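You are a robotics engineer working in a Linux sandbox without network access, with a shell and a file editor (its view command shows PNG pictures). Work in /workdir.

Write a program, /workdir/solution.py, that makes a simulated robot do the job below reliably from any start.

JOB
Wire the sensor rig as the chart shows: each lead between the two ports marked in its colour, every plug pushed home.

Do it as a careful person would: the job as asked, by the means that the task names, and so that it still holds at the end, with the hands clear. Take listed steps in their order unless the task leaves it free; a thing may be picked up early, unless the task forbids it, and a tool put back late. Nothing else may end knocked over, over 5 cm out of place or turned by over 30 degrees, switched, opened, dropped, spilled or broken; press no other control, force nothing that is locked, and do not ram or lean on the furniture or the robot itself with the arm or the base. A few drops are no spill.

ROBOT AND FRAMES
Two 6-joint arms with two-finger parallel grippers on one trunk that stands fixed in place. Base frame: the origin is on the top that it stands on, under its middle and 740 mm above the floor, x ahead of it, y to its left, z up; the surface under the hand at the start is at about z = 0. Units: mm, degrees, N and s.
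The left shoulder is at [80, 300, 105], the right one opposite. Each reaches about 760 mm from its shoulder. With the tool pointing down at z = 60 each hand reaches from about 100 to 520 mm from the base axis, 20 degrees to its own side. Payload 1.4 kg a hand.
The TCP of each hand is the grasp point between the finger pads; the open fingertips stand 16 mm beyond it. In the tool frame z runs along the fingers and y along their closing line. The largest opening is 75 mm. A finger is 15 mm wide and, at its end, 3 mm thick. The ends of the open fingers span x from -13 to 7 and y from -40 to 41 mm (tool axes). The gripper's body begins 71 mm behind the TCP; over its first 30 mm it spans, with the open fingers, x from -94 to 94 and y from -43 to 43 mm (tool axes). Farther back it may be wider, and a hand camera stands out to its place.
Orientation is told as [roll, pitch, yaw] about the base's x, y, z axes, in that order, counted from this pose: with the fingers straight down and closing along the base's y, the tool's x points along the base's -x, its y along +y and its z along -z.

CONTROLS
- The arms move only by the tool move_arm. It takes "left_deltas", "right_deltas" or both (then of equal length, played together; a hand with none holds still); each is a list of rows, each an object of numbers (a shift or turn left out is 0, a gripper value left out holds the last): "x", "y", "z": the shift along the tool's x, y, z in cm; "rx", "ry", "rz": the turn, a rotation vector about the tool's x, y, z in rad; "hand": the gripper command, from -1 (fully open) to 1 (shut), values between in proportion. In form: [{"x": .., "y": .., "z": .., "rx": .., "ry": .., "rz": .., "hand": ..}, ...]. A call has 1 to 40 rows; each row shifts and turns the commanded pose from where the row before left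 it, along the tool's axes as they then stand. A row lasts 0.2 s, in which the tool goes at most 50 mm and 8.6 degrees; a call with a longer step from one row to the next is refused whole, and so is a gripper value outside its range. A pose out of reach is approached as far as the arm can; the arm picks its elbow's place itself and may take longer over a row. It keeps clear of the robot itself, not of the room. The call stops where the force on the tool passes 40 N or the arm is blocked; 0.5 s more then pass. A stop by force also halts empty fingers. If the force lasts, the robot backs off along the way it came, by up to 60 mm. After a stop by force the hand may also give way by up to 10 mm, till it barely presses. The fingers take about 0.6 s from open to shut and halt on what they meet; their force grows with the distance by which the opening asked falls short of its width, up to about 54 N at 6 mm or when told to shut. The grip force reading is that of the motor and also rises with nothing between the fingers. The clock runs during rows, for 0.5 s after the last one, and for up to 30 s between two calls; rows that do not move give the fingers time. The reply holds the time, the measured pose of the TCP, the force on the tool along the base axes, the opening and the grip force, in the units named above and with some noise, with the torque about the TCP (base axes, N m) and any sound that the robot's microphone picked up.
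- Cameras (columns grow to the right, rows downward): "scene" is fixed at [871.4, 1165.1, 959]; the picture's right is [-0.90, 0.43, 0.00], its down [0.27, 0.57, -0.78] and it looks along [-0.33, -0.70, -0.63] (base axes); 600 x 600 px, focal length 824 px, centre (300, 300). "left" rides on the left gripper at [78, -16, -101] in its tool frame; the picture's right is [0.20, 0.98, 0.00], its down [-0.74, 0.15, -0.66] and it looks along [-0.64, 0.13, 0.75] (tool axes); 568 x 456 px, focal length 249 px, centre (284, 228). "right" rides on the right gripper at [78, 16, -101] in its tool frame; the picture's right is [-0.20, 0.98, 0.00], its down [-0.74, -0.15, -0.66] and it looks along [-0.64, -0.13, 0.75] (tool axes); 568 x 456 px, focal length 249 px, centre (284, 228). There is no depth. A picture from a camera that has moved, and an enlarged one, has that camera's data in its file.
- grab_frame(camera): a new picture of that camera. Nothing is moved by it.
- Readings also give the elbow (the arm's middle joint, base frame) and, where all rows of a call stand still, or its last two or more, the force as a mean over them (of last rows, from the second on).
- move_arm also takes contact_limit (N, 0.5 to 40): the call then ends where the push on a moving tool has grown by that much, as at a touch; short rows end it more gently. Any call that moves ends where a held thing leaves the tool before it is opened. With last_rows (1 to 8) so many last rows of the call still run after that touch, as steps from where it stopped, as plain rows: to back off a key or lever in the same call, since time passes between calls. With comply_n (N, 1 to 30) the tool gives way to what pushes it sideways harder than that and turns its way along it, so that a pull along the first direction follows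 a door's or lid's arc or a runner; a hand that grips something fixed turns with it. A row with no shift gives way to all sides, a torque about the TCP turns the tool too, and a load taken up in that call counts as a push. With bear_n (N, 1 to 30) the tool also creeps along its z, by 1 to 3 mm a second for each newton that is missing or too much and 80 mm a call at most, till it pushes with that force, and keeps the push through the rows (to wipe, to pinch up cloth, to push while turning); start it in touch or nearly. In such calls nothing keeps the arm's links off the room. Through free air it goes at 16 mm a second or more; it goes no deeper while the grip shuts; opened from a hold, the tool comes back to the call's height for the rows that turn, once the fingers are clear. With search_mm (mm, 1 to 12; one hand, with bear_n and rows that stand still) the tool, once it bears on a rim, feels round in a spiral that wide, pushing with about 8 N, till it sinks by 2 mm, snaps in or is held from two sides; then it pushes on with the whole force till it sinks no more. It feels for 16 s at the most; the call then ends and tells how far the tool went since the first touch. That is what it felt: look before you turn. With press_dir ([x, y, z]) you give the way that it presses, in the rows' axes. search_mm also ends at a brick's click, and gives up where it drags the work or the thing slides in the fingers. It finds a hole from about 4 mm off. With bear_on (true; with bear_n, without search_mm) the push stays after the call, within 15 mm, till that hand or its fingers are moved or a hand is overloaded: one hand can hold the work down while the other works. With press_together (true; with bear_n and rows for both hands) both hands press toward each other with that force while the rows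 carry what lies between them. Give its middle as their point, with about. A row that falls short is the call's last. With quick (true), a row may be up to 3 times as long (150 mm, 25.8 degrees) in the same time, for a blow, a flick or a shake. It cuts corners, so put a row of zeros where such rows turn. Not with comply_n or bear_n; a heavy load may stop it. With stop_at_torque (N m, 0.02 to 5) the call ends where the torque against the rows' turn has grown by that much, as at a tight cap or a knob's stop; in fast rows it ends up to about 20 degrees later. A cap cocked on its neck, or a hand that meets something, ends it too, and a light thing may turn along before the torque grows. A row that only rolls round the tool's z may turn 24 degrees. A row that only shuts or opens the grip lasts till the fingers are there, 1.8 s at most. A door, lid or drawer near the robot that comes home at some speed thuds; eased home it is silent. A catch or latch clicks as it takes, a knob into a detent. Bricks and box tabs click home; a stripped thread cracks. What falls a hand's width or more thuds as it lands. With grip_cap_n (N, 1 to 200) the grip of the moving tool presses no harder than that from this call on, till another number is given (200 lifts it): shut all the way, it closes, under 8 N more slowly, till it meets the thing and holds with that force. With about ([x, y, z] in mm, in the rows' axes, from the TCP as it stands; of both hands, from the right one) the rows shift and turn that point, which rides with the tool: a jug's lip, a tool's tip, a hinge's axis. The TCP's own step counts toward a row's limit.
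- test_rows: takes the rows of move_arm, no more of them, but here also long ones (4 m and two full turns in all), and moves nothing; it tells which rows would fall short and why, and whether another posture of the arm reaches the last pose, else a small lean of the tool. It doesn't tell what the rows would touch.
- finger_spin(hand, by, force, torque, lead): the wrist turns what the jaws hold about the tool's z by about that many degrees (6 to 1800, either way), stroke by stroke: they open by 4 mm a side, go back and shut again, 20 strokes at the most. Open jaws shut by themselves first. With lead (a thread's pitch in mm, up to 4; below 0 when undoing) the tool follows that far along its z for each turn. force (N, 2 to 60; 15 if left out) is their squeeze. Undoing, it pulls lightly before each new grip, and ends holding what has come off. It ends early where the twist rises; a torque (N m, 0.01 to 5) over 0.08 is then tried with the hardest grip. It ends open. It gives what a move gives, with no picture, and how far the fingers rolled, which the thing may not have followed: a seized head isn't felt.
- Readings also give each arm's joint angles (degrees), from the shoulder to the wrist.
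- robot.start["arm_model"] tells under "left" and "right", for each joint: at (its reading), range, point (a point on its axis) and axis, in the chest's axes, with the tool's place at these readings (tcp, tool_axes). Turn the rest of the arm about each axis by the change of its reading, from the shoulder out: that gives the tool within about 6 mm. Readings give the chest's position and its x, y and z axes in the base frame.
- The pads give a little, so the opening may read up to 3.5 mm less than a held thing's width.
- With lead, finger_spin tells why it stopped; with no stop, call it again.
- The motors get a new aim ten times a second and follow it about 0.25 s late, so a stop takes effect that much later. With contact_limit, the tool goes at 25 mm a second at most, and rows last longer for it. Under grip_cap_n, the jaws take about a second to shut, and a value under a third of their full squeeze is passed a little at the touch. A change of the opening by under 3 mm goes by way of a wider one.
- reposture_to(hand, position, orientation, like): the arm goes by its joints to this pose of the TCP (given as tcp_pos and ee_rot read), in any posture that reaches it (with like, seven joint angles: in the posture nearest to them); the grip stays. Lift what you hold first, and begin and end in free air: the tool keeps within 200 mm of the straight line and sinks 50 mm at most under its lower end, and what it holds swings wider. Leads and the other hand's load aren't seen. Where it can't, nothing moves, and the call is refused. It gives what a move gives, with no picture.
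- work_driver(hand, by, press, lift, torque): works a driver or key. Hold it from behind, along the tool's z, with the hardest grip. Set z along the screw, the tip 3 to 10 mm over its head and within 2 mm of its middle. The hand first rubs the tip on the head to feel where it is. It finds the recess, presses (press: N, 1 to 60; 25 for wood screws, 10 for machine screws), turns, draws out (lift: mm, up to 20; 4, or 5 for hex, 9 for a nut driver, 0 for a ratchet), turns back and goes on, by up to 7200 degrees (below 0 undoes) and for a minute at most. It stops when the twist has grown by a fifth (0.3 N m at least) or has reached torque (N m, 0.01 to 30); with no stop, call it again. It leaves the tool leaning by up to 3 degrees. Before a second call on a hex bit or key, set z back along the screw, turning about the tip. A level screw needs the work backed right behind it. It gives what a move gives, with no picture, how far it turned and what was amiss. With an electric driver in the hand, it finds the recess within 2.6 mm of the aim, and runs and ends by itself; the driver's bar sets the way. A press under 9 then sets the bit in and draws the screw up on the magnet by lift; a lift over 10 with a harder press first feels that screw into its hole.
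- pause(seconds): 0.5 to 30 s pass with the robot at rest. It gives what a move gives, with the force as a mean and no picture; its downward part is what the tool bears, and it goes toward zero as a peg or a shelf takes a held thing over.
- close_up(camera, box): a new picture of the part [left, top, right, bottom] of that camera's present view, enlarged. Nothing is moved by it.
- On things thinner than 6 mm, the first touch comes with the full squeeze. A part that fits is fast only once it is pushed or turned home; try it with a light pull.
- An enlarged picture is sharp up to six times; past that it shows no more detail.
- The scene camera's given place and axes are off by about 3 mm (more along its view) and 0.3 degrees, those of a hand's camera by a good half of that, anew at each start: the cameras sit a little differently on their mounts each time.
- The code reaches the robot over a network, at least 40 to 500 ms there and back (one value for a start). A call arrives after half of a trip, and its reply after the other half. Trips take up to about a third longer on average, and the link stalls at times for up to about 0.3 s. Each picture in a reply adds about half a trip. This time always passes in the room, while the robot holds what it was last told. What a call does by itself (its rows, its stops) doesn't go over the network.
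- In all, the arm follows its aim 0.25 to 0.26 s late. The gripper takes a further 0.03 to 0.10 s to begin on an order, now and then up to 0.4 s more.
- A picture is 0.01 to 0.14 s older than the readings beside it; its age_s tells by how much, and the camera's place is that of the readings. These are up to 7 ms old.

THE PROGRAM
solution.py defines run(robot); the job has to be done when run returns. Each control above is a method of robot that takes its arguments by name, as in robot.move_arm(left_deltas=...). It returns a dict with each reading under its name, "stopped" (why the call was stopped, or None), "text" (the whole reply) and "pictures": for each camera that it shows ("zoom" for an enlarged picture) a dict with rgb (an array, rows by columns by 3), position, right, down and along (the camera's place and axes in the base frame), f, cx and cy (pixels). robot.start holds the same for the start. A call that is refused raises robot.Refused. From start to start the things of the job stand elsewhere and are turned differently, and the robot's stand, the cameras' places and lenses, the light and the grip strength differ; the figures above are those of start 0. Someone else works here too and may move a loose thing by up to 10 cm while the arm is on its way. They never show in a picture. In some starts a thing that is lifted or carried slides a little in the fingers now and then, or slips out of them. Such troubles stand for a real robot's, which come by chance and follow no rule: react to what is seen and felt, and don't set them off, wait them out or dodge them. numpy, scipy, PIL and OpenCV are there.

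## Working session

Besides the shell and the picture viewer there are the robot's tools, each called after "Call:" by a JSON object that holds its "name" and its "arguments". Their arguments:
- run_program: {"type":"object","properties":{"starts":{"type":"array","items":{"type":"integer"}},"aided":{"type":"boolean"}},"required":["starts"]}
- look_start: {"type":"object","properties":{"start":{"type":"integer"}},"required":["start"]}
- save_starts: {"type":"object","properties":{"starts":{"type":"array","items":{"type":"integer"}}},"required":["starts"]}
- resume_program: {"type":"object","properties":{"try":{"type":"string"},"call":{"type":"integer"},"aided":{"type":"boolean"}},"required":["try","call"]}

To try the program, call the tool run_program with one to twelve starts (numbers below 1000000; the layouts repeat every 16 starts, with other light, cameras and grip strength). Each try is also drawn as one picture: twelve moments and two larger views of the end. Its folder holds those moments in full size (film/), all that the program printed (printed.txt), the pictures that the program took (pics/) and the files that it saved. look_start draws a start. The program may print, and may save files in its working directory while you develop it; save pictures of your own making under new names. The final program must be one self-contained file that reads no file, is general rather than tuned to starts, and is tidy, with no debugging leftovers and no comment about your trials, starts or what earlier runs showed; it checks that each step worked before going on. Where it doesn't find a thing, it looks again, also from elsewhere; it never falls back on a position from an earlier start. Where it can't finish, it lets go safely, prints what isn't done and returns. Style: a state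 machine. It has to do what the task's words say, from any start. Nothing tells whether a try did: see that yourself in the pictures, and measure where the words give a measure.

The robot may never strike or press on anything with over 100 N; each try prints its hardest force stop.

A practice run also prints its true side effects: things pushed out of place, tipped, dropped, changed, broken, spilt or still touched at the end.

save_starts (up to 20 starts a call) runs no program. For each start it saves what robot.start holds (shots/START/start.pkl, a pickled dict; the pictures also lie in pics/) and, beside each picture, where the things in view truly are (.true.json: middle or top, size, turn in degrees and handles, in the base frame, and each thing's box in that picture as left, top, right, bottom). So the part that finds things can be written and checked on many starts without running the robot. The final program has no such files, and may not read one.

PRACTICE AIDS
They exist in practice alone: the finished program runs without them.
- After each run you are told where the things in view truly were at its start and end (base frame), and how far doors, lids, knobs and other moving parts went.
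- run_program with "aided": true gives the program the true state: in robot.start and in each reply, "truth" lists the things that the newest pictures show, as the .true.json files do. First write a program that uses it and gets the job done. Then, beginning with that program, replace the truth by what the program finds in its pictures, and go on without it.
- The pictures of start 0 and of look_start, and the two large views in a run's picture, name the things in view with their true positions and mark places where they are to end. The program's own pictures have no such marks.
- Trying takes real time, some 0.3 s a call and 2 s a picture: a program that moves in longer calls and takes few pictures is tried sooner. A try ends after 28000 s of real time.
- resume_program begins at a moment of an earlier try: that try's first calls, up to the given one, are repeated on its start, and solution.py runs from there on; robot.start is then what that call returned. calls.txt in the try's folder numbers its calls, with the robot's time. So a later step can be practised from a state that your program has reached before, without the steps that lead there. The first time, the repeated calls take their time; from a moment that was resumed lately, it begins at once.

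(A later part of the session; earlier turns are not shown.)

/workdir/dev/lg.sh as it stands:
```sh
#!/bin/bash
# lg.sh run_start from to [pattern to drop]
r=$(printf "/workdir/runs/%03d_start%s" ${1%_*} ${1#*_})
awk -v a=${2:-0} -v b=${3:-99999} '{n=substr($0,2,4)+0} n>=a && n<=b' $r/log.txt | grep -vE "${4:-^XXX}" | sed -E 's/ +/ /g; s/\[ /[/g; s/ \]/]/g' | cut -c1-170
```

Call:
{"name": "run_program", "arguments": {"starts": [96,97,99,100,101,102,104,105,107,108,110,111], "aided": true}}

```text
start 96: the program ran to its end; ended at 1012 s after 649 calls; force stops 0; side effects: none; picture: runs/047_start96/film.png
truly, at the start (base frame, mm): blue lead middle [433.0, 585.0, 3.0]; blue plug middle [380.0, 481.0, 5.0], turned -18.0 degrees; blue plug middle [418.0, 469.0, 5.0], turned -18.0 degrees; yellow lead middle [617.0, 454.0, 3.0]; yellow plug middle [531.0, 371.0, 6.0], turned -37.0 degrees; yellow plug middle [563.0, 347.0, 6.0], turned -37.0 degrees; red lead middle [678.0, 392.0, 3.0]; red plug middle [584.0, 321.0, 6.0], turned -43.0 degrees; red plug middle [613.0, 294.0, 6.0], turned -43.0 degrees; green lead middle [10.0, 70.0, 3.0]; green plug middle [90.0, 171.0, 7.0], turned -47.0 degrees; green plug middle [117.0, 141.0, 7.0], turned -47.0 degrees; purple lead middle [98.0, -18.0, 3.0]; purple plug middle [206.0, 29.0, 5.0], turned -76.0 degrees; purple plug middle [215.0, -10.0, 5.0], turned -76.0 degrees; orange lead middle [145.0, -150.0, 3.0]
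truly, at the end (base frame, mm): blue lead middle [443.0, 229.0, 73.0]; blue plug middle [387.0, 145.0, 56.0], turned -45.0 degrees; blue plug middle [431.0, 321.0, 56.0], turned -45.0 degrees; yellow lead middle [382.0, 220.0, 56.0]; yellow plug middle [397.0, 287.0, 53.0], turned -178.0 degrees; yellow plug middle [455.0, 212.0, 53.0], turned -7.0 degrees; red lead middle [352.0, 182.0, 55.0]; red plug middle [356.0, 245.0, 56.0], turned -159.0 degrees; red plug middle [422.0, 178.0, 56.0], turned -53.0 degrees; green lead middle [310.0, 112.0, 67.0]; green plug middle [353.0, 111.0, 45.0], turned -11.0 degrees; green plug middle [321.0, 211.0, 45.0], turned -49.0 degrees; purple lead middle [416.0, 179.0, 75.0]; purple plug middle [489.0, 246.0, 56.0], turned 135.0 degrees; purple plug middle [279.0, 169.0, 56.0], turned -44.0 degrees; orange lead middle [248.0, 61.0, 56.0]
plugs 12 popped 0 rounds 12 sim 1012s real 2177s cpu 102s

start 97: the program ran to its end; ended at 1554 s after 909 calls; force stops 0; side effects: none; picture: runs/047_start97/film.png
truly, at the start (base frame, mm): blue lead middle [522.0, 567.0, 3.0]; blue plug middle [433.0, 490.0, 5.0], turned -39.0 degrees; blue plug middle [464.0, 465.0, 5.0], turned -39.0 degrees; yellow lead middle [633.0, 482.0, 3.0]; yellow plug middle [554.0, 392.0, 6.0], turned -32.0 degrees; yellow plug middle [588.0, 371.0, 6.0], turned -32.0 degrees; red lead middle [680.0, 386.0, 3.0]; red plug middle [590.0, 310.0, 6.0], turned -40.0 degrees; red plug middle [620.0, 284.0, 6.0], turned -40.0 degrees; green lead middle [9.0, -6.0, 3.0]; green plug middle [93.0, 91.0, 7.0], turned -50.0 degrees; green plug middle [119.0, 60.0, 7.0], turned -50.0 degrees; purple lead middle [89.0, -43.0, 3.0];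 purple plug middle [186.0, 32.0, 5.0], turned -57.0 degrees; purple plug middle [195.0, -8.0, 5.0], turned -55.0 degrees; orange lead middle [145.0, -126.0, 3.0]
truly, at the end (base frame, mm): blue lead middle [452.0, 226.0, 70.0]; blue plug middle [387.0, 145.0, 56.0], turned -45.0 degrees; blue plug middle [431.0, 320.0, 56.0], turned -45.0 degrees; yellow lead middle [472.0, 267.0, 53.0]; yellow plug middle [397.0, 287.0, 53.0], turned 49.0 degrees; yellow plug middle [455.0, 212.0, 54.0], turned -148.0 degrees; red lead middle [351.0, 182.0, 54.0]; red plug middle [355.0, 245.0, 55.0], turned -161.0 degrees; red plug middle [422.0, 178.0, 56.0], turned -34.0 degrees; green lead middle [276.0, 136.0, 60.0]; green plug middle [321.0, 211.0, 45.0], turned -25.0 degrees; green plug middle [353.0, 110.0, 45.0], turned -42.0 degrees; purple lead middle [405.0, 184.0, 70.0]; purple plug middle [489.0, 246.0, 56.0], turned 134.0 degrees; purple plug middle [278.0, 168.0, 56.0], turned -45.0 degrees; orange lead middle [260.0, 110.0, 74.0]
plugs 12 popped 0 rounds 14 sim 1554s real 3320s cpu 156s

start 99: the program ran to its end; ended at 2502 s after 1398 calls; force stops 2, the hardest at 40 N; side effects: none; picture: runs/047_start99/film.png
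truly, at the start (base frame, mm): blue lead middle [506.0, 504.0, 3.0]; blue plug middle [397.0, 461.0, 5.0], turned -59.0 degrees; blue plug middle [417.0, 427.0, 5.0], turned -59.0 degrees; yellow lead middle [644.0, 488.0, 3.0]; yellow plug middle [564.0, 399.0, 6.0], turned -33.0 degrees; yellow plug middle [597.0, 378.0, 6.0], turned -33.0 degrees; red lead middle [700.0, 371.0, 3.0]; red plug middle [595.0, 317.0, 6.0], turned -53.0 degrees; red plug middle [619.0, 285.0, 6.0], turned -53.0 degrees; green lead middle [18.0, 22.0, 3.0]; green plug middle [89.0, 128.0, 7.0], turned -43.0 degrees; green plug middle [118.0, 101.0, 7.0], turned -43.0 degrees; purple lead middle [140.0, -52.0, 3.0]; purple plug middle [232.0, 21.0, 5.0], turned -62.0 degrees; purple plug middle [251.0, -15.0, 5.0], turned -62.0 degrees; orange lead middle [292.0, -188.0, 3.0]
truly, at the end (base frame, mm): blue lead middle [420.0, 228.0, 71.0]; blue plug middle [386.0, 145.0, 56.0], turned -44.0 degrees; blue plug middle [431.0, 321.0, 56.0], turned 134.0 degrees; yellow lead middle [472.0, 289.0, 50.0]; yellow plug middle [397.0, 287.0, 53.0], turned -48.0 degrees; yellow plug middle [455.0, 212.0, 53.0], turned 2.0 degrees; red lead middle [359.0, 190.0, 48.0]; red plug middle [355.0, 245.0, 56.0], turned -124.0 degrees; red plug middle [421.0, 178.0, 56.0], turned -34.0 degrees; green lead middle [312.0, 117.0, 79.0]; green plug middle [353.0, 110.0, 45.0], turned -6.0 degrees; green plug middle [321.0, 211.0, 46.0], turned -50.0 degrees; purple lead middle [375.0, 175.0, 77.0]; purple plug middle [279.0, 168.0, 56.0], turned -46.0 degrees; purple plug middle [489.0, 245.0, 56.0], turned -45.0 degrees; orange lead middle [259.0, 129.0, 67.0]
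plugs 12 popped 0 rounds 17 sim 2502s real 5244s cpu 281s

start 100: the program ran to its end; ended at 1672 s after 971 calls; force stops 1, the hardest at 40 N; side effects: none; picture: runs/047_start100/film.png
truly, at the start (base frame, mm): blue lead middle [643.0, 517.0, 4.0]; blue plug middle [534.0, 474.0, 5.0], turned -58.0 degrees; blue plug middle [551.0, 449.0, 5.0], turned -66.0 degrees; yellow lead middle [627.0, 467.0, 4.0]; yellow plug middle [543.0, 390.0, 6.0], turned 126.0 degrees; yellow plug middle [564.0, 365.0, 6.0], turned 149.0 degrees; red lead middle [697.0, 418.0, 3.0]; red plug middle [644.0, 312.0, 6.0], turned -15.0 degrees; red plug middle [683.0, 302.0, 6.0], turned -16.0 degrees; green lead middle [40.0, -16.0, 3.0]; green plug middle [127.0, 78.0, 7.0], turned -52.0 degrees; green plug middle [152.0, 46.0, 7.0], turned -52.0 degrees; purple lead middle [129.0, -79.0, 3.0]; purple plug middle [199.0, 16.0, 5.0], turned -46.0 degrees; purple plug middle [227.0, -13.0, 5.0], turned -46.0 degrees; orange lead middle [240.0, -155.0, 3.0]
truly, at the end (base frame, mm): blue lead middle [431.0, 246.0, 73.0]; blue plug middle [431.0, 320.0, 56.0], turned -45.0 degrees; blue plug middle [387.0, 144.0, 56.0], turned 135.0 degrees; yellow lead middle [460.0, 295.0, 56.0]; yellow plug middle [455.0, 212.0, 53.0], turned -167.0 degrees; yellow plug middle [397.0, 287.0, 53.0], turned 160.0 degrees; red lead middle [404.0, 277.0, 80.0]; red plug middle [355.0, 245.0, 56.0], turned -69.0 degrees; red plug middle [422.0, 179.0, 56.0], turned -67.0 degrees; green lead middle [283.0, 121.0, 62.0]; green plug middle [321.0, 211.0, 45.0], turned -23.0 degrees; green plug middle [353.0, 110.0, 45.0], turned -41.0 degrees; purple lead middle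 [412.0, 220.0, 77.0]; purple plug middle [489.0, 246.0, 56.0], turned 135.0 degrees; purple plug middle [279.0, 169.0, 56.0], turned -45.0 degrees; orange lead middle [254.0, 92.0, 63.0]
plugs 12 popped 0 rounds 14 sim 1672s real 3832s cpu 174s

start 101: the program ran to its end; ended at 1325 s after 802 calls; force stops 0; side effects: none; picture: runs/047_start101/film.png
truly, at the start (base frame, mm): blue lead middle [518.0, 460.0, 3.0]; blue plug middle [416.0, 402.0, 5.0], turned -51.0 degrees; blue plug middle [442.0, 371.0, 5.0], turned -51.0 degrees; yellow lead middle [579.0, 368.0, 3.0]; yellow plug middle [473.0, 312.0, 6.0], turned -53.0 degrees; yellow plug middle [497.0, 280.0, 6.0], turned -53.0 degrees; red lead middle [634.0, 315.0, 3.0]; red plug middle [531.0, 257.0, 6.0], turned -51.0 degrees; red plug middle [556.0, 226.0, 6.0], turned -51.0 degrees; green lead middle [-22.0, -8.0, 3.0]; green plug middle [33.0, 108.0, 7.0], turned -34.0 degrees; green plug middle [66.0, 85.0, 7.0], turned -34.0 degrees; purple lead middle [85.0, -138.0, 3.0]; purple plug middle [181.0, -70.0, 5.0], turned -64.0 degrees; purple plug middle [198.0, -106.0, 5.0], turned -64.0 degrees; orange lead middle [165.0, -280.0, 3.0]
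truly, at the end (base frame, mm): blue lead middle [372.0, 148.0, 79.0]; blue plug middle [317.0, 74.0, 56.0], turned -45.0 degrees; blue plug middle [360.0, 250.0, 56.0], turned -44.0 degrees; yellow lead middle [331.0, 157.0, 52.0]; yellow plug middle [327.0, 217.0, 53.0], turned -178.0 degrees; yellow plug middle [385.0, 141.0, 53.0], turned -49.0 degrees; red lead middle [293.0, 121.0, 51.0]; red plug middle [284.0, 174.0, 55.0], turned -126.0 degrees; red plug middle [350.0, 107.0, 56.0], turned -35.0 degrees; green lead middle [229.0, 53.0, 57.0]; green plug middle [283.0, 40.0, 45.0], turned -6.0 degrees; green plug middle [250.0, 140.0, 45.0], turned -53.0 degrees; purple lead middle [308.0, 169.0, 80.0]; purple plug middle [419.0, 176.0, 56.0], turned -45.0 degrees; purple plug middle [207.0, 98.0, 56.0], turned -44.0 degrees; orange lead middle [193.0, 9.0, 69.0]
plugs 12 popped 0 rounds 12 sim 1325s real 2991s cpu 129s

start 102: the program ran to its end; ended at 1390 s after 1014 calls; force stops 15, the hardest at 50 N; side effects: none; picture: runs/047_start102/film.png
truly, at the start (base frame, mm): blue lead middle [395.0, 432.0, 3.0]; blue plug middle [290.0, 378.0, 5.0], turned -53.0 degrees; blue plug middle [314.0, 346.0, 5.0], turned -53.0 degrees; yellow lead middle [565.0, 406.0, 3.0]; yellow plug middle [470.0, 324.0, 6.0], turned -44.0 degrees; yellow plug middle [503.0, 310.0, 6.0], turned -46.0 degrees; red lead middle [624.0, 333.0, 4.0]; red plug middle [546.0, 247.0, 6.0], turned 135.0 degrees; red plug middle [575.0, 231.0, 6.0], turned 162.0 degrees; green lead middle [-40.0, 20.0, 3.0]; green plug middle [44.0, 117.0, 7.0], turned -50.0 degrees; purple lead middle [104.0, -164.0, 4.0]; purple plug middle [166.0, -65.0,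 5.0], turned -40.0 degrees; purple plug middle [196.0, -91.0, 5.0], turned -44.0 degrees; orange lead middle [117.0, -217.0, 3.0]; orange plug middle [211.0, -144.0, 6.0], turned -61.0 degrees
truly, at the end (base frame, mm): blue lead middle [342.0, 175.0, 75.0]; blue plug middle [361.0, 251.0, 56.0], turned -47.0 degrees; blue plug middle [328.0, 183.0, 106.0], turned 71.0 degrees; yellow lead middle [407.0, 207.0, 49.0]; yellow plug middle [385.0, 142.0, 53.0], turned 133.0 degrees; yellow plug middle [326.0, 217.0, 53.0], turned 75.0 degrees; red lead middle [361.0, 178.0, 60.0]; red plug middle [284.0, 174.0, 56.0], turned 110.0 degrees; red plug middle [350.0, 108.0, 56.0], turned 138.0 degrees; green lead middle [307.0, 150.0, 114.0]; green plug middle [251.0, 140.0, 53.0], turned -51.0 degrees; green plug middle [283.0, 40.0, 46.0], turned -153.0 degrees; purple lead middle [308.0, 172.0, 74.0]; purple plug middle [418.0, 176.0, 56.0], turned -46.0 degrees; purple plug middle [209.0, 98.0, 56.0], turned -45.0 degrees; orange lead middle [214.0, 51.0, 83.0]
The hand could not be opened.
Not done: the blue plug is not home in port 4.
plugs 11 popped 0 rounds 14 sim 1390s real 3235s cpu 177s

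start 104: the program ran to its end; ended at 2240 s after 1166 calls; force stops 0; side effects: none; picture: runs/047_start104/film.png
truly, at the start (base frame, mm): blue lead middle [542.0, 431.0, 4.0]; blue plug middle [431.0, 391.0, 5.0], turned -60.0 degrees; blue plug middle [451.0, 357.0, 5.0], turned -59.0 degrees; yellow lead middle [566.0, 382.0, 4.0]; yellow plug middle [473.0, 310.0, 6.0], turned -43.0 degrees; yellow plug middle [498.0, 280.0, 6.0], turned -42.0 degrees; red lead middle [657.0, 275.0, 3.0]; red plug middle [549.0, 229.0, 6.0], turned -57.0 degrees; red plug middle [570.0, 195.0, 6.0], turned -57.0 degrees; green lead middle [-35.0, 55.0, 3.0]; green plug middle [28.0, 166.0, 7.0], turned -39.0 degrees; green plug middle [60.0, 141.0, 7.0], turned -39.0 degrees; purple lead middle [47.0, -132.0, 4.0]; purple plug middle [124.0, -34.0, 5.0], turned -45.0 degrees; purple plug middle [141.0, -76.0, 5.0], turned -42.0 degrees; orange lead middle [54.0, -193.0, 4.0]
truly, at the end (base frame, mm): blue lead middle [376.0, 164.0, 66.0]; blue plug middle [360.0, 251.0, 56.0], turned -46.0 degrees; blue plug middle [317.0, 74.0, 56.0], turned -45.0 degrees; yellow lead middle [414.0, 178.0, 59.0]; yellow plug middle [327.0, 217.0, 54.0], turned -156.0 degrees; yellow plug middle [385.0, 141.0, 53.0], turned -36.0 degrees; red lead middle [305.0, 86.0, 66.0]; red plug middle [285.0, 173.0, 56.0], turned -157.0 degrees; red plug middle [350.0, 108.0, 56.0], turned -37.0 degrees; green lead middle [228.0, 58.0, 58.0]; green plug middle [283.0, 40.0, 45.0], turned -34.0 degrees; green plug middle [250.0, 140.0, 45.0], turned -65.0 degrees; purple lead middle [313.0, 121.0, 53.0]; purple plug middle [207.0, 99.0, 56.0], turned 134.0 degrees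; purple plug middle [418.0, 175.0, 56.0], turned -45.0 degrees; orange lead middle [247.0, 37.0, 78.0]
plugs 12 popped 0 rounds 13 sim 2240s real 5479s cpu 191s

start 105: the program ran to its end; ended at 2184 s after 1423 calls; force stops 1, the hardest at 40 N; side effects: none; picture: runs/047_start105/film.png
truly, at the start (base frame, mm): blue lead middle [551.0, 544.0, 3.0]; blue plug middle [461.0, 469.0, 5.0], turned -41.0 degrees; blue plug middle [491.0, 443.0, 5.0], turned -41.0 degrees; yellow lead middle [692.0, 438.0, 3.0]; yellow plug middle [575.0, 409.0, 6.0], turned -70.0 degrees; yellow plug middle [592.0, 374.0, 6.0], turned -63.0 degrees; red lead middle [647.0, 333.0, 4.0]; red plug middle [613.0, 218.0, 6.0], turned -10.0 degrees; red plug middle [651.0, 217.0, 6.0], turned -4.0 degrees; green lead middle [85.0, -49.0, 4.0]; green plug middle [108.0, 77.0, 7.0], turned -19.0 degrees; orange lead middle [198.0, -123.0, 3.0]; wiring chart middle [512.0, -67.0, 133.0], turned -147.0 degrees
truly, at the end (base frame, mm): blue lead middle [445.0, 243.0, 66.0]; blue plug middle [388.0, 145.0, 56.0], turned -45.0 degrees; blue plug middle [430.0, 322.0, 56.0], turned -45.0 degrees; yellow lead middle [460.0, 276.0, 57.0]; yellow plug middle [398.0, 287.0, 53.0], turned -58.0 degrees; yellow plug middle [455.0, 212.0, 53.0], turned 23.0 degrees; red lead middle [446.0, 235.0, 65.0]; red plug middle [420.0, 178.0, 56.0], turned -67.0 degrees; red plug middle [355.0, 245.0, 56.0], turned 108.0 degrees; green lead middle [336.0, 180.0, 76.0]; green plug middle [353.0, 110.0, 45.0], turned -39.0 degrees; green plug middle [321.0, 211.0, 45.0], turned -155.0 degrees; purple lead middle [405.0, 209.0, 67.0]; purple plug middle [278.0, 169.0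, 56.0], turned 136.0 degrees; purple plug middle [488.0, 247.0, 56.0], turned -45.0 degrees; orange lead middle [280.0, 135.0, 64.0]
plugs 12 popped 0 rounds 16 sim 2184s real 5036s cpu 258s

start 107: the program ran to its end; ended at 1153 s after 651 calls; force stops 1, the hardest at 40 N; side effects: none; picture: runs/047_start107/film.png
truly, at the start (base frame, mm): blue lead middle [452.0, 424.0, 3.0]; blue plug middle [336.0, 410.0, 5.0], turned -73.0 degrees; blue plug middle [347.0, 371.0, 5.0], turned -73.0 degrees; yellow lead middle [536.0, 377.0, 3.0]; yellow plug middle [445.0, 299.0, 6.0], turned -40.0 degrees; yellow plug middle [476.0, 273.0, 6.0], turned -40.0 degrees; red lead middle [638.0, 251.0, 3.0]; red plug middle [522.0, 228.0, 6.0], turned -69.0 degrees; red plug middle [537.0, 191.0, 6.0], turned -69.0 degrees; green lead middle [-19.0, 58.0, 3.0]; green plug middle [72.0, 148.0, 7.0], turned -54.0 degrees; green plug middle [96.0, 115.0, 7.0], turned -54.0 degrees; purple lead middle [32.0, -129.0, 3.0]; purple plug middle [124.0, -54.0, 5.0], turned -61.0 degrees; purple plug middle [143.0, -89.0, 5.0], turned -61.0 degrees; orange lead middle [104.0, -217.0, 3.0]
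truly, at the end (base frame, mm): blue lead middle [388.0, 158.0, 69.0]; blue plug middle [361.0, 251.0, 57.0], turned -46.0 degrees; blue plug middle [316.0, 74.0, 57.0], turned -44.0 degrees; yellow lead middle [393.0, 226.0, 54.0]; yellow plug middle [384.0, 142.0, 53.0], turned -87.0 degrees; yellow plug middle [326.0, 216.0, 54.0], turned -36.0 degrees; red lead middle [289.0, 134.0, 55.0]; red plug middle [285.0, 174.0, 55.0], turned -144.0 degrees; red plug middle [351.0, 107.0, 55.0], turned 0.0 degrees; green lead middle [229.0, 58.0, 53.0]; green plug middle [283.0, 40.0, 45.0], turned -21.0 degrees; green plug middle [250.0, 140.0, 45.0], turned -55.0 degrees; purple lead middle [340.0, 127.0, 66.0]; purple plug middle [418.0, 175.0, 56.0], turned 135.0 degrees; purple plug middle [208.0, 98.0, 56.0], turned -45.0 degrees; orange lead middle [221.0, 94.0, 84.0]
plugs 12 popped 0 rounds 12 sim 1153s real 2377s cpu 109s

start 108: the program ran to its end; ended at 1076 s after 690 calls; force stops 0; side effects: none; picture: runs/047_start108/film.png
truly, at the start (base frame, mm): blue lead middle [548.0, 538.0, 3.0]; blue plug middle [455.0, 467.0, 5.0], turned -43.0 degrees; blue plug middle [484.0, 439.0, 5.0], turned -43.0 degrees; yellow lead middle [636.0, 447.0, 4.0]; yellow plug middle [538.0, 375.0, 5.0], turned -45.0 degrees; yellow plug middle [568.0, 351.0, 5.0], turned -42.0 degrees; red lead middle [687.0, 408.0, 4.0]; red plug middle [627.0, 307.0, 6.0], turned -24.0 degrees; red plug middle [663.0, 292.0, 6.0], turned -21.0 degrees; green lead middle [4.0, 111.0, 3.0]; green plug middle [127.0, 147.0, 7.0], turned -82.0 degrees; green plug middle [132.0, 107.0, 7.0], turned -82.0 degrees; purple lead middle [112.0, -59.0, 3.0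]; purple plug middle [194.0, 25.0, 5.0], turned -54.0 degrees; purple plug middle [218.0, -7.0, 5.0], turned -54.0 degrees; orange lead middle [180.0, -132.0, 3.0]
truly, at the end (base frame, mm): blue lead middle [453.0, 212.0, 66.0]; blue plug middle [387.0, 144.0, 56.0], turned -45.0 degrees; blue plug middle [431.0, 321.0, 56.0], turned -45.0 degrees; yellow lead middle [444.0, 255.0, 50.0]; yellow plug middle [397.0, 287.0, 53.0], turned 131.0 degrees; yellow plug middle [455.0, 212.0, 53.0], turned 75.0 degrees; red lead middle [422.0, 244.0, 54.0]; red plug middle [355.0, 245.0, 55.0], turned -154.0 degrees; red plug middle [421.0, 177.0, 56.0], turned -54.0 degrees; green lead middle [310.0, 111.0, 67.0]; green plug middle [353.0, 110.0, 45.0], turned -19.0 degrees; green plug middle [321.0, 211.0, 46.0], turned -32.0 degrees; purple lead middle [412.0, 207.0, 68.0]; purple plug middle [489.0, 246.0, 56.0], turned 135.0 degrees; purple plug middle [278.0, 169.0, 56.0], turned -45.0 degrees; orange lead middle [250.0, 95.0, 61.0]
plugs 12 popped 0 rounds 12 sim 1076s real 2383s cpu 107s

start 110: the program ran to its end; ended at 1621 s after 875 calls; force stops 1, the hardest at 40 N; side effects: none; picture: runs/047_start110/film.png
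truly, at the start (base frame, mm): blue lead middle [399.0, 549.0, 3.0]; blue plug middle [353.0, 441.0, 5.0], turned -14.0 degrees; blue plug middle [391.0, 431.0, 5.0], turned -14.0 degrees; yellow lead middle [643.0, 465.0, 3.0]; yellow plug middle [552.0, 387.0, 6.0], turned -40.0 degrees; yellow plug middle [583.0, 361.0, 6.0], turned -40.0 degrees; red lead middle [694.0, 326.0, 3.0]; red plug middle [632.0, 226.0, 6.0], turned -22.0 degrees; red plug middle [669.0, 211.0, 6.0], turned -22.0 degrees; green lead middle [72.0, 84.0, 3.0]; green plug middle [112.0, 206.0, 7.0], turned -27.0 degrees; green plug middle [148.0, 187.0, 7.0], turned -27.0 degrees; purple lead middle [122.0, -45.0, 3.0]; purple plug middle [195.0, 47.0, 5.0], turned -48.0 degrees; purple plug middle [222.0, 17.0, 5.0], turned -48.0 degrees; orange lead middle [138.0, -132.0, 3.0]
truly, at the end (base frame, mm): blue lead middle [458.0, 232.0, 66.0]; blue plug middle [431.0, 321.0, 56.0], turned -46.0 degrees; blue plug middle [388.0, 145.0, 56.0], turned -45.0 degrees; yellow lead middle [477.0, 281.0, 57.0]; yellow plug middle [397.0, 287.0, 53.0], turned -41.0 degrees; yellow plug middle [455.0, 212.0, 53.0], turned -59.0 degrees; red lead middle [370.0, 199.0, 56.0]; red plug middle [356.0, 245.0, 56.0], turned -68.0 degrees; red plug middle [421.0, 178.0, 56.0], turned 22.0 degrees; green lead middle [352.0, 126.0, 73.0]; green plug middle [354.0, 110.0, 46.0], turned 152.0 degrees; green plug middle [321.0, 211.0, 45.0], turned -55.0 degrees; purple lead middle [413.0, 177.0, 66.0]; purple plug middle [489.0, 246.0, 56.0], turned 134.0 degrees; purple plug middle [279.0, 168.0, 56.0], turned -44.0 degrees; orange lead middle [289.0, 110.0, 49.0]
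plugs 12 popped 0 rounds 12 sim 1620s real 3464s cpu 142s

start 111: the program ran to its end; ended at 1777 s after 1034 calls; force stops 0; side effects: none; picture: runs/047_start111/film.png
truly, at the start (base frame, mm): blue lead middle [390.0, 510.0, 3.0]; blue plug middle [318.0, 417.0, 5.0], turned -28.0 degrees; blue plug middle [353.0, 399.0, 5.0], turned -28.0 degrees; yellow lead middle [578.0, 382.0, 3.0]; yellow plug middle [477.0, 317.0, 6.0], turned -48.0 degrees; yellow plug middle [504.0, 287.0, 6.0], turned -48.0 degrees; red lead middle [645.0, 346.0, 3.0]; red plug middle [544.0, 283.0, 6.0], turned -48.0 degrees; red plug middle [571.0, 254.0, 6.0], turned -48.0 degrees; green lead middle [-68.0, 78.0, 3.0]; green plug middle [26.0, 165.0, 7.0], turned -56.0 degrees; green plug middle [48.0, 131.0, 7.0], turned -56.0 degrees; purple lead middle [14.0, -126.0, 3.0]; purple plug middle [108.0, -55.0, 5.0], turned -63.0 degrees; purple plug middle [126.0, -90.0, 5.0], turned -63.0 degrees; orange lead middle [243.0, -290.0, 3.0]
truly, at the end (base frame, mm): blue lead middle [362.0, 185.0, 57.0]; blue plug middle [361.0, 250.0, 56.0], turned 136.0 degrees; blue plug middle [316.0, 74.0, 56.0], turned -45.0 degrees; yellow lead middle [396.0, 219.0, 49.0]; yellow plug middle [327.0, 216.0, 53.0], turned -92.0 degrees; yellow plug middle [384.0, 142.0, 53.0], turned -55.0 degrees; red lead middle [336.0, 125.0, 69.0]; red plug middle [284.0, 174.0, 56.0], turned -144.0 degrees; red plug middle [350.0, 108.0, 56.0], turned 17.0 degrees; green lead middle [228.0, 56.0, 60.0]; green plug middle [283.0, 40.0, 45.0], turned 1.0 degrees; green plug middle [250.0, 140.0, 45.0], turned -48.0 degrees; purple lead middle [332.0, 135.0, 63.0];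 purple plug middle [418.0, 175.0, 56.0], turned 134.0 degrees; purple plug middle [208.0, 98.0, 56.0], turned 136.0 degrees; orange lead middle [182.0, 22.0, 81.0]
plugs 12 popped 0 rounds 15 sim 1777s real 4199s cpu 209s
```

```bash
cd /workdir/dev; python3 pp.py 047 2>&1 | sed -E 's/ [a-z][0-9]+:[0-9]+R1//g' | cut -c1-330 | head -12; ./sm.sh 47_102 690 1014 -t | cut -c1-900 | head -20
```

```text
start96 r2:71p2L1 r8:74p2L1 g9:53 g4:56 y1:60 y7@222:109p2L1 o5:71 o11:75p2L1 b6:58 b3:55 p10:54 p0:56 @509:21I1-
start97 r2:81p2L1 r8@70:110p2L1u2B1 g4:70p2L1 g9@173:198s2p5L3t3 y7@292:288p2L1t3u4B1 y7@423:112!1A1 y1:56 o5:87u2 o11:61 b6:60 b3:56 p10:60 p0:68 @754:31I1-
start99 r2:76p2L1 r8:84p2L1 g9:64 g4:66 y7:65 y1:72 o5:73 o11:90p2L1 b6:64 b3:63 p10:61 p0@447:153p2L1u3 @512:37I1-- p10@563:210s2p3L2t2X2!2A1 @669:34I1-- o11:89p2L1 o5@760:118s2p3L1 p0@812:132s2p4L2 @872:39I1- b6@962:244s6p7L1B1!1R1 @1091:33I1- b6@1142:195s3p4L1t3X1B2!1R1 @1245:34I1-
start100 r2:73p2L1 r8:75p2L1 g4:54 g9:73 y7@194:57!1 @232:10I1- r8:64s2p2 y1:63 o5@317:172u5 o11@392:330s2p4L2t2u6 b6@527:78s2p2t2X1B1!1 @580:20I1- r2@600:114s3p3t2X1B1 b3@672:108s2p3L1 p10:82u2 p0:62 @814:28I1-
start101 r2:52 r8:57 g9:64p2L1 g4:52 y1:58 y7:90s2p3L1 o5@264:321p2L1t2u6 o11:71p2L1 b6@452:105u3 b3:71s2p2 p10:84u2 p0:85p2L1 @654:22I1-
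start102 r2:58 r8:58 g9:64t2B1 g4:66 y7:56 y1@218:176s4p4L2t4X1B3!1 @339:16I1- y7:68 o5:56 o11:80p2L1 b6:56 b3:61 p10:50 p0@602:138p3L2t3 @697:19I1- b3@815:208s2L12X8B55!1R1A1-
start104 r2:61 r8@56:110p2L1 g9@128:71s2p2B1!1 @168:7I1- r8:68 g4:58 y1:60 y7@284:106p2L1t2X1 o11@352:254s2p3L1t2u6 o5@470:573s5p7L2t3u12 b6:56 b3:68 p10@805:105u2 p0@866:407s2p3L1t2u9 @1030:23I1-
start105 r2@18:139p2L1t4 r8:83p2L1 g4:54 g9:69 y7:84u2 y1:55 o5:84s2p2 o11@392:113s3p4L1 b6@462:110u3 b3:88s3p3t2X1B1 p10:56 p0@618:111s2p3L1t2 @686:28I1- y1@781:276s10p11L1X1B1!4R1A1 @953:28I1-- g9@1008:188s2p2u4 p0@1087:199s4p7L3 p10:90s2p3L1 @1270:29I1-
start107 r2:69 r8:92p2L1 g9:65 g4:61 y7:67 y1@211:102s2p2t2X1B1 o5:72 o11:76 b6:71s2p2B1 b3:64 p10:71 p0:71 @505:32I1-
start108 r2:91p2L1 r8:76p2L1 g9:54 g4:64 y7@199:137p2L1u3 y1:66 o5:61 o11:58 b6:56 b3:74t2 p10:54 p0:61 @540:27I1-
start110 r2@18:156t2u3 r8@96:121s2p3L1 g9:62 g4@202:169s3p5L2t2 y1@288:157u4 y7@357:232t3u4 o5:64 o11@505:110s2p3L1 b6:73B1 b3:65 p10:64 p0:93 @730:31I1-
start111 r2:53 r8:56 g9:57 g4:54 y1:58 y7:58 o5:63 o11@266:155p3L2u2 b6:60 b3:82u2 p10@414:88u2!1 @459:20I1- b6@479:291s9p9 b3:57 p0@668:202s3p4L1u4!1 @756:25I1- r2@781:177s4p4t4X3B3 @895:24I1-
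*snap* seek[-0.7 -0.2 -9.1] 
 @698INSPECT S2:.87/0.4 S8:.10/2.1 S9:.97/-0.4 S4:.63/-0.7 S1:.67/-0.1 S7:.56/-0.2 S5:.85/0.1 S11:.95/-0.1 S6:.53/-0.2 S3:.71/-0.1 S10:.91/2.8 S0:.57/-0.2 S8:.15/2.7 S6:.96/-1.4 S8:.13/-0.4 S8:.13/2. 
 @719RETAKE !heights 0:56/3 1:53/0 2:56/3 3:56/0 4:45/0 6:56/2 7:53/0 8:55/1 9:45/0 10:57/4! press[0.7 1.3 -7.3] 
 @728RETAKE !heights 0:56/3 1:53/0 2:56/3 3:56/0 4:45/0 6:56/2 7:53/0 8:55/1 9:45/1 10:56/3! press[1. 0.2 -6.9] 
 @737RETAKE !heights 0:56/2 1:53/0 2:56/3 3:56/0 4:45/0 6:56/2 7:53/0 8:56/3 9:45/1 10:56/3! press[0.2 1.9 -9.3] 
 @747RETAKE !heights 0:56/2 1:53/0 2:56/2 3:56/0 4:45/0 6:56/2 7:53/0 8:56/2 9:45/1 10:56/3! press[2.5 2. -14.4] 
 @756RETAKE !heights 0:56/2 1:53/0 2:56/2 3:56/0 4:45/0 6:56/2 7:53/0 8:56/2 9:45/0 10:56/3! press[-1. 1.9 -30.2] 
 @766RETAKE !heights 0:56/2 1:53/0 2:56/2 3:56/0 4:45/0 6:56/2 7:53/0 8:56/2 9:45/1 10:56/3! press[0.8 2.6 -31.] 
 @776RETAKE !heights 0:56/1 1:53/0 2:56/2 3:56/5 4:45/1 6:56/2 7:53/0 8:56/2 9:45/1 10:56/3! press[0.3 3. -14.7] 
 @786RETAKE !heights 0:56/1 1:53/1 2:56/1 3:56/5 4:45/1 6:56/2 7:53/0 8:56/2 9:45/1 10:56/3! press[-0.2 1.8 -14.7] 
 @796RETAKE !heights 0:56/3 1:53/1 2:56/1 3:56/5 4:45/1 6:56/3 7:53/1 8:56/2 9:45/1 10:56/2! press[0.5 1.4 -14.3] 
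 @806RETAKE !heights 0:56/3 1:53/1 2:56/1 3:56/5 4:45/1 6:56/3 7:53/1 8:56/2 9:45/1 10:56/2! press[-1.2 3.2 -8.5] 
 @816RETAKE !heights 0:56/3 1:53/1 2:56/1 3:56/5 4:45/1 6:56/1 7:53/1 8:56/2 9:45/1 10:56/2! @822BACK_OFF *pop* 
@825 1192s SEARCH blue 3 L827:.28(22,56,49;-71 r48) L828:.36(-70,62,45;45) L829:.25(-50,53,48;-171 r88) L832:.33(-69,63,45;46) L833:.19(-140,26,13;27) L834:.31(-24,63,49;170 e-10 r45) L835:.31(-70,61,45;46) L838:.39(-100,16,46;-132 r72) L839:.22(-43,73,49;-2 r89) L840:.23(36,49,48;-63 r90) L841:.40(-54,72,46;7 r-29) L844:.37(-139,18,44;21 r-52) L845:.17(-114,34,48;52 r89) L850:.41(-115,15,47;35 r-24) L851:.21(-125,46,13;13) @863PUT_ASIDE @863HOIST @868LOST 
@869 1263s SEARCH blue 3 L872:.54(16,70,47;115 r-35) @872PICK L874:.70(15,68,47;114 r-37) @878LAY_DOWN ->(-195,-245;71) @879BACK_OFF !SHORT left hand out of reach, approached as far as the arm can row 1 (row 1: joint 4 at its end (1 is at the s! H883:q0.73 -95>-97c-20,15[112.4/109] @883LAY_DOWN ->(-257,-242;73) @884BACK_OFF !SHORT left hand out of reach, approached as far as the arm can row 1 (row 1: joint 4 at its end (1 is at the s! H888:-97>-94c-19,13[103.0/102] @888LAY_DOWN ->(-314,-203;68) @889BACK_OFF !SHORT left hand out of reach, approached as far as the arm can row 1 (row 1: joint 4 at its end (1 is at the s! H893:-94>-93c-18,12[101.5/102] @893LAY_DOWN ->(-212,-185;60) @894BACK_OFF H898:-93>-96c-19,14[106.1/103] @898LAY_DOWN ->(-157,-203;80) *thud* @899BACK_OFF !SHORT left hand out of reach, approached as far as the arm can row 1 (row 1: joint 4 at its end (1 is at the s! @902LO
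```

View /workdir/runs/047_start102/film.png

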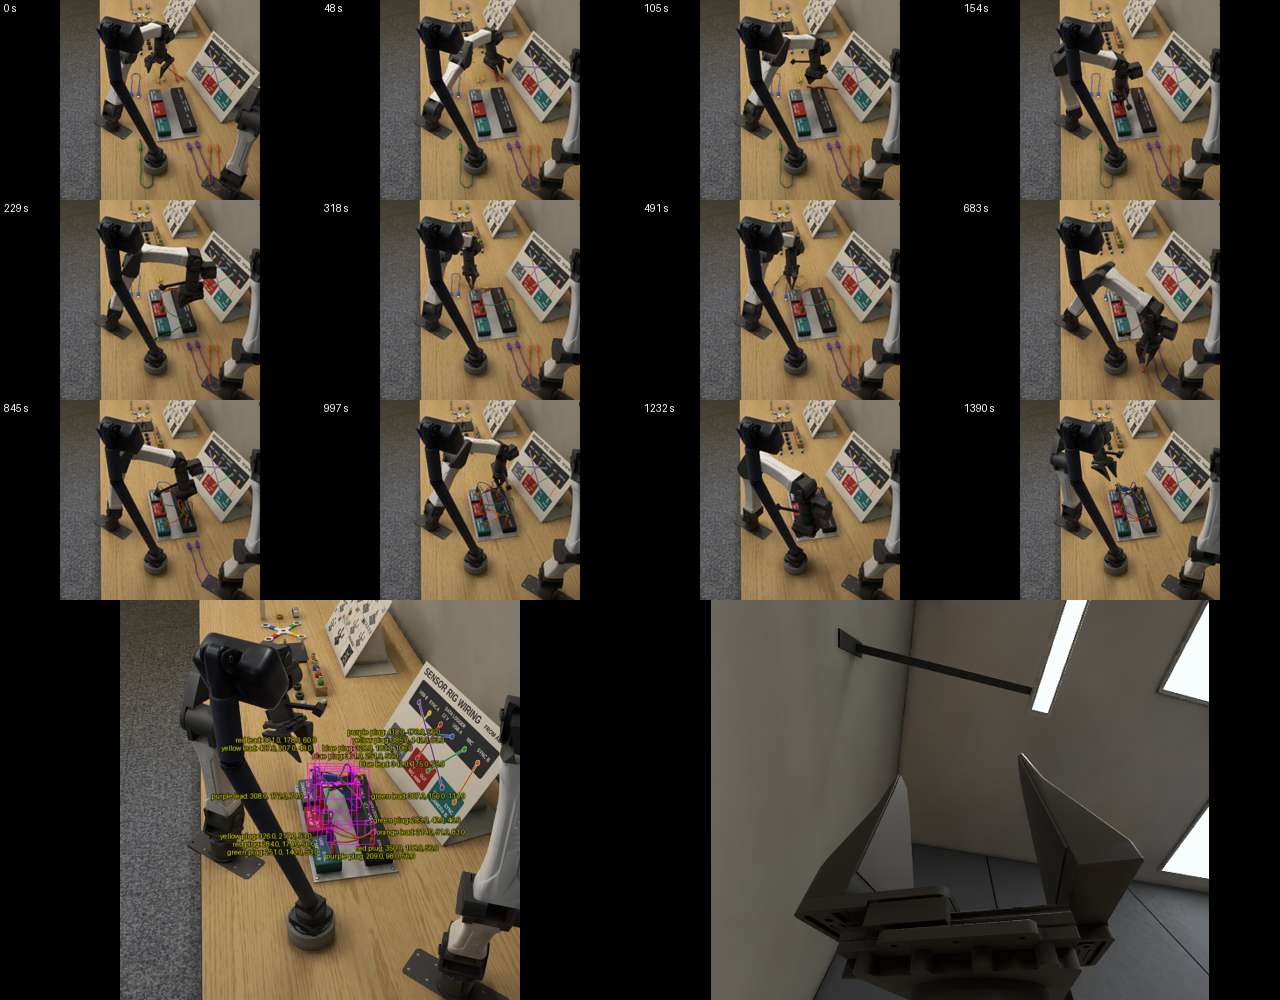

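```bash
cd /workdir/dev && ./lg.sh 47_102 814 826 'drift|stands|  port |spots|heights' | cut -c1-200;  grep -hE "SHORT|STOPPED" ../runs/047_start102/log.txt | awk '{n=substr($0,2,4)+0} n>=819' | cut -c1-260 | sed -E 's/left hand out of reach, approached as far as the arm can//' | head -24; ./lg.sh 47_102 872 912 'drift|stands|  port |spots|heights|SHORT' | cut -c1-150
```

```text
[814 1179.8] grip 31.00 None -> 31.00
[815 1181.0] move [-130. -47. 139.3] az 0 el -6 roll -2 err [1.2 -1.6 -2.7] 0.7deg o 31.00 
[815 1181.0] STATE choose blue 6
[816 1181.0] STATE retake blue 6
[818 1184.2] move [26.2 45. 113.9] az 0 el -5 roll 0 err [-3. 1.3 0.7] 0.5deg o 37.00 
[819 1186.1] move [26.2 45. 68.9] az 0 el -5 roll 0 err [-1.2 -1.6 0.9] 0.7deg o 37.00 
[820 1186.9] move [26.2 45. 68.9] az 0 el -5 roll 0 err [-0.1 -1.2 -0.9] 0.9deg o 36.90 
[821 1187.7] move [26.2 45. 68.9] az 0 el -5 roll 0 err [0.3 -1.2 -0.8] 0.9deg o 36.50 
[822 1188.8] STOPPED row 1: the force on the tool passed its limit at 40 N (the readings are from after the stop)
[822 1188.8] STATE back_off blue 3
[823 1190.1] heard pop
[823 1190.1] move [26.6 75.6 109.5] az -0 el -5 roll 0 err [-2.6 -0.5 -2.7] 0.6deg o 16.10 
[825 1192.2] grip 30.00 60.00 -> 30.10
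[825 1192.2] STATE search blue 3
[ 822 1188.8]   STOPPED row 1: the force on the tool passed its limit at 40 N (the readings are from after the stop)
[ 879 1281.2]   STOPPED row 6: the force on the tool passed its limit at 40 N (the readings are from after the stop)
[ 880 1282.1]   SHORT  row 1 (row 1: joint 4 at its end (1 is at the shoulder); short by 18.0 mm and 4.0 degrees)
[ 884 1288.8]   STOPPED row 14: the force on the tool passed its limit at 40 N (the readings are from after the stop)
[ 885 1289.7]   SHORT  row 1 (row 1: joint 4 at its end (1 is at the shoulder); short by 11.0 mm and 3.0 degrees)
[ 889 1295.0]   STOPPED row 7: the force on the tool passed its limit at 40 N (the readings are from after the stop)
[ 890 1295.8]   SHORT  row 1 (row 1: joint 4 at its end (1 is at the shoulder); short by 12.0 mm and 3.0 degrees)
[ 894 1301.1]   STOPPED row 8: the force on the tool passed its limit at 43 N (the readings are from after the stop)
[ 895 1303.1]   STOPPED row 4: the force on the tool passed its limit at 40 N (the readings are from after the stop)
[ 899 1309.8]   STOPPED row 13: the force on the tool passed its limit at 50 N (the readings are from after the stop)
[ 900 1310.6]   SHORT  row 1 (row 1: joint 4 at its end (1 is at the shoulder); short by 11.0 mm and 3.0 degrees)
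[ 903 1314.8]   STOPPED row 6: the force on the tool passed its limit at 40 N (the readings are from after the stop)
[ 904 1315.7]   SHORT  row 1 (row 1: joint 4 at its end (1 is at the shoulder); short by 14.0 mm and 3.0 degrees)
[ 907 1319.7]   STOPPED row 5: the force on the tool passed its limit at 40 N (the readings are from after the stop)
[ 908 1320.5]   SHORT  row 1 (row 1: joint 4 at its end (1 is at the shoulder); short by 15.0 mm and 3.0 degrees)
[ 911 1324.6]   STOPPED row 6: the force on the tool passed its limit at 40 N (the readings are from after the stop)
[ 912 1325.5]   SHORT  row 1 (row 1: joint 4 at its end (1 is at the shoulder); short by 15.0 mm and 3.0 degrees)
[ 915 1329.5]   STOPPED row 6: the force on the tool passed its limit at 40 N (the readings are from after the stop)
[ 916 1330.3]   SHORT  row 1 (row 1: joint 4 at its end (1 is at the shoulder); short by 15.0 mm and 3.0 degrees)
[ 919 1334.4]   STOPPED row 6: the force on the tool passed its limit at 40 N (the readings are from after the stop)
[ 920 1335.2]   SHORT  row 1 (row 1: joint 4 at its end (1 is at the shoulder); short by 13.0 mm and 3.0 degrees)
[ 923 1340.3]   STOPPED row 11: the force on the tool passed its limit at 41 N (the readings are from after the stop)
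[ 924 1341.2]   SHORT  row 1 (row 1: joint 4 at its end (1 is at the shoulder); short by 12.0 mm and 3.0 degrees)
[ 927 1347.7]   STOPPED row 17: the force on the tool passed its limit at 46 N (the readings are from after the stop)
[872 1268.2] loose v872 q 0.54 [16.4 70.4 46.9] az 115 el -2 roll -35 (0.9s) T dz -2.1 dxy [-6. 2.] tilt 87.9/90
[872 1268.2] grasp ('[22.5 57.1 57.5] az -65 el 7 roll -0', 33.0, 40, False) (0.3s)
[872 1268.2] STATE pick blue 3
[872 1268.2] grasp ('[22.5 57.1 57.5] az -65 el 7 roll -0', 33.0, 40, False) (0.3s)
[873 1272.1] move [22.4 57.1 92.5] az -65 el 7 roll 0 err [0.4 0.7 4.1] 0.7deg o 32.90 
[874 1272.1] loose v874 q 0.70 [14.8 68.4 47.] az 114 el 1 roll -37 (1.2s) T dz -2.0 dxy [-8. 0.] tilt 91.2/90
[874 1272.1] grasp ('[21. 54.5 56.8] az -66 el 4 roll 0', 26.0, 88, False) (0.9s)
[875 1276.2] move [21. 54.4 56.8] az -66 el 4 roll 0 err [2.1 -0.1 3.3] 0.6deg o 26.20 
[876 1277.0] move [21. 54.4 56.8] az -66 el 4 roll 0 err [1.6 0.2 2.7] 0.6deg o 26.20 
[877 1278.0] grip 0.00 60.00 -> 8.60
[878 1279.2] move [21. 54.4 91.8] az -66 el 4 roll 0 err [0.6 0.9 -1.5] 2.4deg o 8.60 tip [7. 92.3 78.3]
[878 1279.2] STATE lay_down blue 3
[878 1279.2] laydown [-195.1 -245.3 22.1] az 71 el 5 roll 0 (0.4s)
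[879 1281.2] STOPPED row 6: the force on the tool passed its limit at 40 N (the readings are from after the stop)
[879 1281.2] STATE back_off blue 3
[882 1284.2] grip 0.00 60.00 -> 8.60
[883 1284.2] held v883 q 0.73 phi -95>-97.2 c [-19.8 2. 15.] tip [-43.6 2. 12.] o 8.60 (0.7s) sc 32 T dz -5.9 dxy [-9. 7.] tilt 112.4/109
[883 1284.2] STATE lay_down blue 3
[883 1284.2] laydown [-256.8 -242.4 26.6] az 73 el 7 roll 0 (0.5s)
[884 1288.8] STOPPED row 14: the force on the tool passed its limit at 40 N (the readings are from after the stop)
[884 1288.8] STATE back_off blue 3
[887 1291.5] grip 0.00 60.00 -> 9.00
[888 1291.5] held v888 q 1.00 phi -97>-93.9 c [-18.9 0.6 13.2] tip [-42.8 0.6 11.6] o 9.00 (0.8s) sc 38 T dz -3.7 dxy [-11. 5.] tilt 103.0/102
[888 1291.5] STATE lay_down blue 3
[888 1291.5] laydown [-313.9 -203.1 23.8] az 68 el 4 roll -0 (0.6s)
[889 1295.0] STOPPED row 7: the force on the tool passed its limit at 40 N (the readings are from after the stop)
[889 1295.0] STATE back_off blue 3
[892 1297.5] grip 0.00 60.00 -> 9.00
[893 1297.5] held v893 q 1.00 phi -94>-93.0 c [-18.2 0.3 12.5] tip [-42.1 0.3 11.3] o 9.00 (0.6s) sc 37 T dz -3.1 dxy [-10. 4.] tilt 101.5/102
[893 1297.5] STATE lay_down blue 3
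[893 1297.5] laydown [-211.6 -184.7 22.7] az 60 el 3 roll -0 (0.5s)
[894 1301.1] STOPPED row 8: the force on the tool passed its limit at 43 N (the readings are from after the stop)
[894 1301.1] STATE back_off blue 3
[895 1303.1] STOPPED row 4: the force on the tool passed its limit at 40 N (the readings are from after the stop)
[897 1304.9] grip 0.00 60.00 -> 9.00
[898 1304.9] held v898 q 1.00 phi -93>-96.3 c [-19.2 0.4 13.9] tip [-43. 0.4 11.3] o 9.00 (0.7s) sc 37 T dz -4.1 dxy [-10. 5.] tilt 106.1/103
[898 1304.9] STATE lay_down blue 3
[898 1304.9] laydown [-157.2 -202.7 25.2] az 80 el 6 roll 0 (0.6s)
[899 1309.8] heard thud
[899 1309.8] STOPPED row 13: the force on the tool passed its limit at 50 N (the readings are from after the stop)
[899 1309.8] STATE back_off blue 3
[902 1312.5] grip 0.00 60.00 -> 3.00
[902 1312.5] STATE lost blue 3
[902 1312.5] STATE lay_down blue 3
[902 1312.5] laydown [-352.6 -164.1 25.2] az 64 el 6 roll -0 (0.6s)
[903 1314.8] STOPPED row 6: the force on the tool passed its limit at 40 N (the readings are from after the stop)
[903 1314.8] STATE back_off blue 3
[906 1317.4] grip 0.00 60.00 -> 3.00
[906 1317.4] STATE lost blue 3
[906 1317.4] STATE lay_down blue 3
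[906 1317.4] laydown [-370.9 -105. 25.2] az 58 el 6 roll 0 (0.7s)
[907 1319.7] STOPPED row 5: the force on the tool passed its limit at 40 N (the readings are from after the stop)
[907 1319.7] STATE back_off blue 3
[910 1322.2] grip 0.00 60.00 -> 2.80
[910 1322.2] STATE lost blue 3
[910 1322.2] STATE lay_down blue 3
[910 1322.2] laydown [-271.6 -164.6 25.2] az 60 el 6 roll 0 (0.7s)
[911 1324.6] STOPPED row 6: the force on the tool passed its limit at 40 N (the readings are from after the stop)
[911 1324.6] STATE back_off blue 3
```

```bash
cd /workdir/dev && ./lg.sh 47_102 926 950 'drift|stands|  port |spots|heights' | sed -E 's/left hand out of reach, approached as far as the arm can//' | cut -c1-220; ./lg.sh 47_102 1008 1014 | sed -E 's/left hand out of reach, approached as far as the arm can//'| cut -c1-220; sed -n '929,940p' ../runs/047_start102/calls.txt; python3 vw.py 4 380 47_102:817,826,871,883
```

```text
[926 1343.1] grip 0.00 60.00 -> 2.40
[926 1343.1] STATE lost blue 3
[926 1343.1] STATE lay_down blue 3
[926 1343.1] laydown [-153.4 -143.7 25.2] az 67 el 6 roll 0 (0.6s)
[927 1347.7] STOPPED row 17: the force on the tool passed its limit at 46 N (the readings are from after the stop)
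[927 1347.7] STATE back_off blue 3
[928 1348.5] SHORT  row 1 (row 1: joint 4 at its end (1 is at the shoulder); short by 12.0 mm and 3.0 degrees)
[929 1348.5] STATE back_off blue 3
[930 1349.5] SHORT  row 1 (row 1: joint 4 at its end (1 is at the shoulder); short by 12.0 mm and 3.0 degrees)
[931 1349.5] STATE back_off blue 3
[932 1350.4] SHORT  row 1 (row 1: joint 4 at its end (1 is at the shoulder); short by 12.0 mm and 3.0 degrees)
[933 1350.4] STATE back_off blue 3
[934 1351.5] SHORT  row 1 (row 1: joint 4 at its end (1 is at the shoulder); short by 12.0 mm and 3.0 degrees)
[935 1351.5] STATE back_off blue 3
[936 1352.4] SHORT  row 1 (row 1: joint 4 at its end (1 is at the shoulder); short by 11.0 mm and 3.0 degrees)
[937 1352.4] STATE back_off blue 3
[938 1353.3] SHORT  row 1 (row 1: joint 4 at its end (1 is at the shoulder); short by 13.0 mm and 3.0 degrees)
[939 1353.3] STATE back_off blue 3
[940 1354.3] SHORT  row 1 (row 1: joint 4 at its end (1 is at the shoulder); short by 12.0 mm and 3.0 degrees)
[941 1354.3] STATE back_off blue 3
[942 1355.2] SHORT  row 1 (row 1: joint 4 at its end (1 is at the shoulder); short by 12.0 mm and 3.0 degrees)
[943 1355.2] STATE back_off blue 3
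[944 1356.1] SHORT  row 1 (row 1: joint 4 at its end (1 is at the shoulder); short by 12.0 mm and 3.0 degrees)
[945 1356.1] STATE back_off blue 3
[946 1357.0] SHORT  row 1 (row 1: joint 4 at its end (1 is at the shoulder); short by 12.0 mm and 3.0 degrees)
[947 1357.0] STATE back_off blue 3
[948 1358.0] SHORT  row 1 (row 1: joint 4 at its end (1 is at the shoulder); short by 13.0 mm and 3.0 degrees)
[949 1358.0] STATE back_off blue 3
[950 1358.9] SHORT  row 1 (row 1: joint 4 at its end (1 is at the shoulder); short by 12.0 mm and 3.0 degrees)
[1008 1385.9] SHORT  row 1 (row 1: joint 4 at its end (1 is at the shoulder); short by 12.0 mm and 3.0 degrees)
[1009 1385.9] STATE back_off blue 3
[1010 1386.8] SHORT  row 1 (row 1: joint 4 at its end (1 is at the shoulder); short by 11.0 mm and 3.0 degrees)
[1011 1386.8] STATE back_off blue 3
[1012 1387.7] SHORT  row 1 (row 1: joint 4 at its end (1 is at the shoulder); short by 12.0 mm and 3.0 degrees)
[1013 1387.7] STATE give_up blue 3
[1014 1389.5] SHORT  row 1 (row 1: joint 4 at its end (1 is at the shoulder); short by 0.0 mm and 3.0 degrees)
[1014 1389.5] STATE report blue 3
929 1349.5 s move_arm
930 1350.4 s move_arm
931 1351.5 s move_arm
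932 1352.4 s move_arm
933 1353.3 s move_arm
934 1354.3 s move_arm
935 1355.2 s move_arm
936 1356.1 s move_arm
937 1357.0 s move_arm
938 1358.0 s move_arm
939 1358.9 s move_arm
940 1359.8 s move_arm
```

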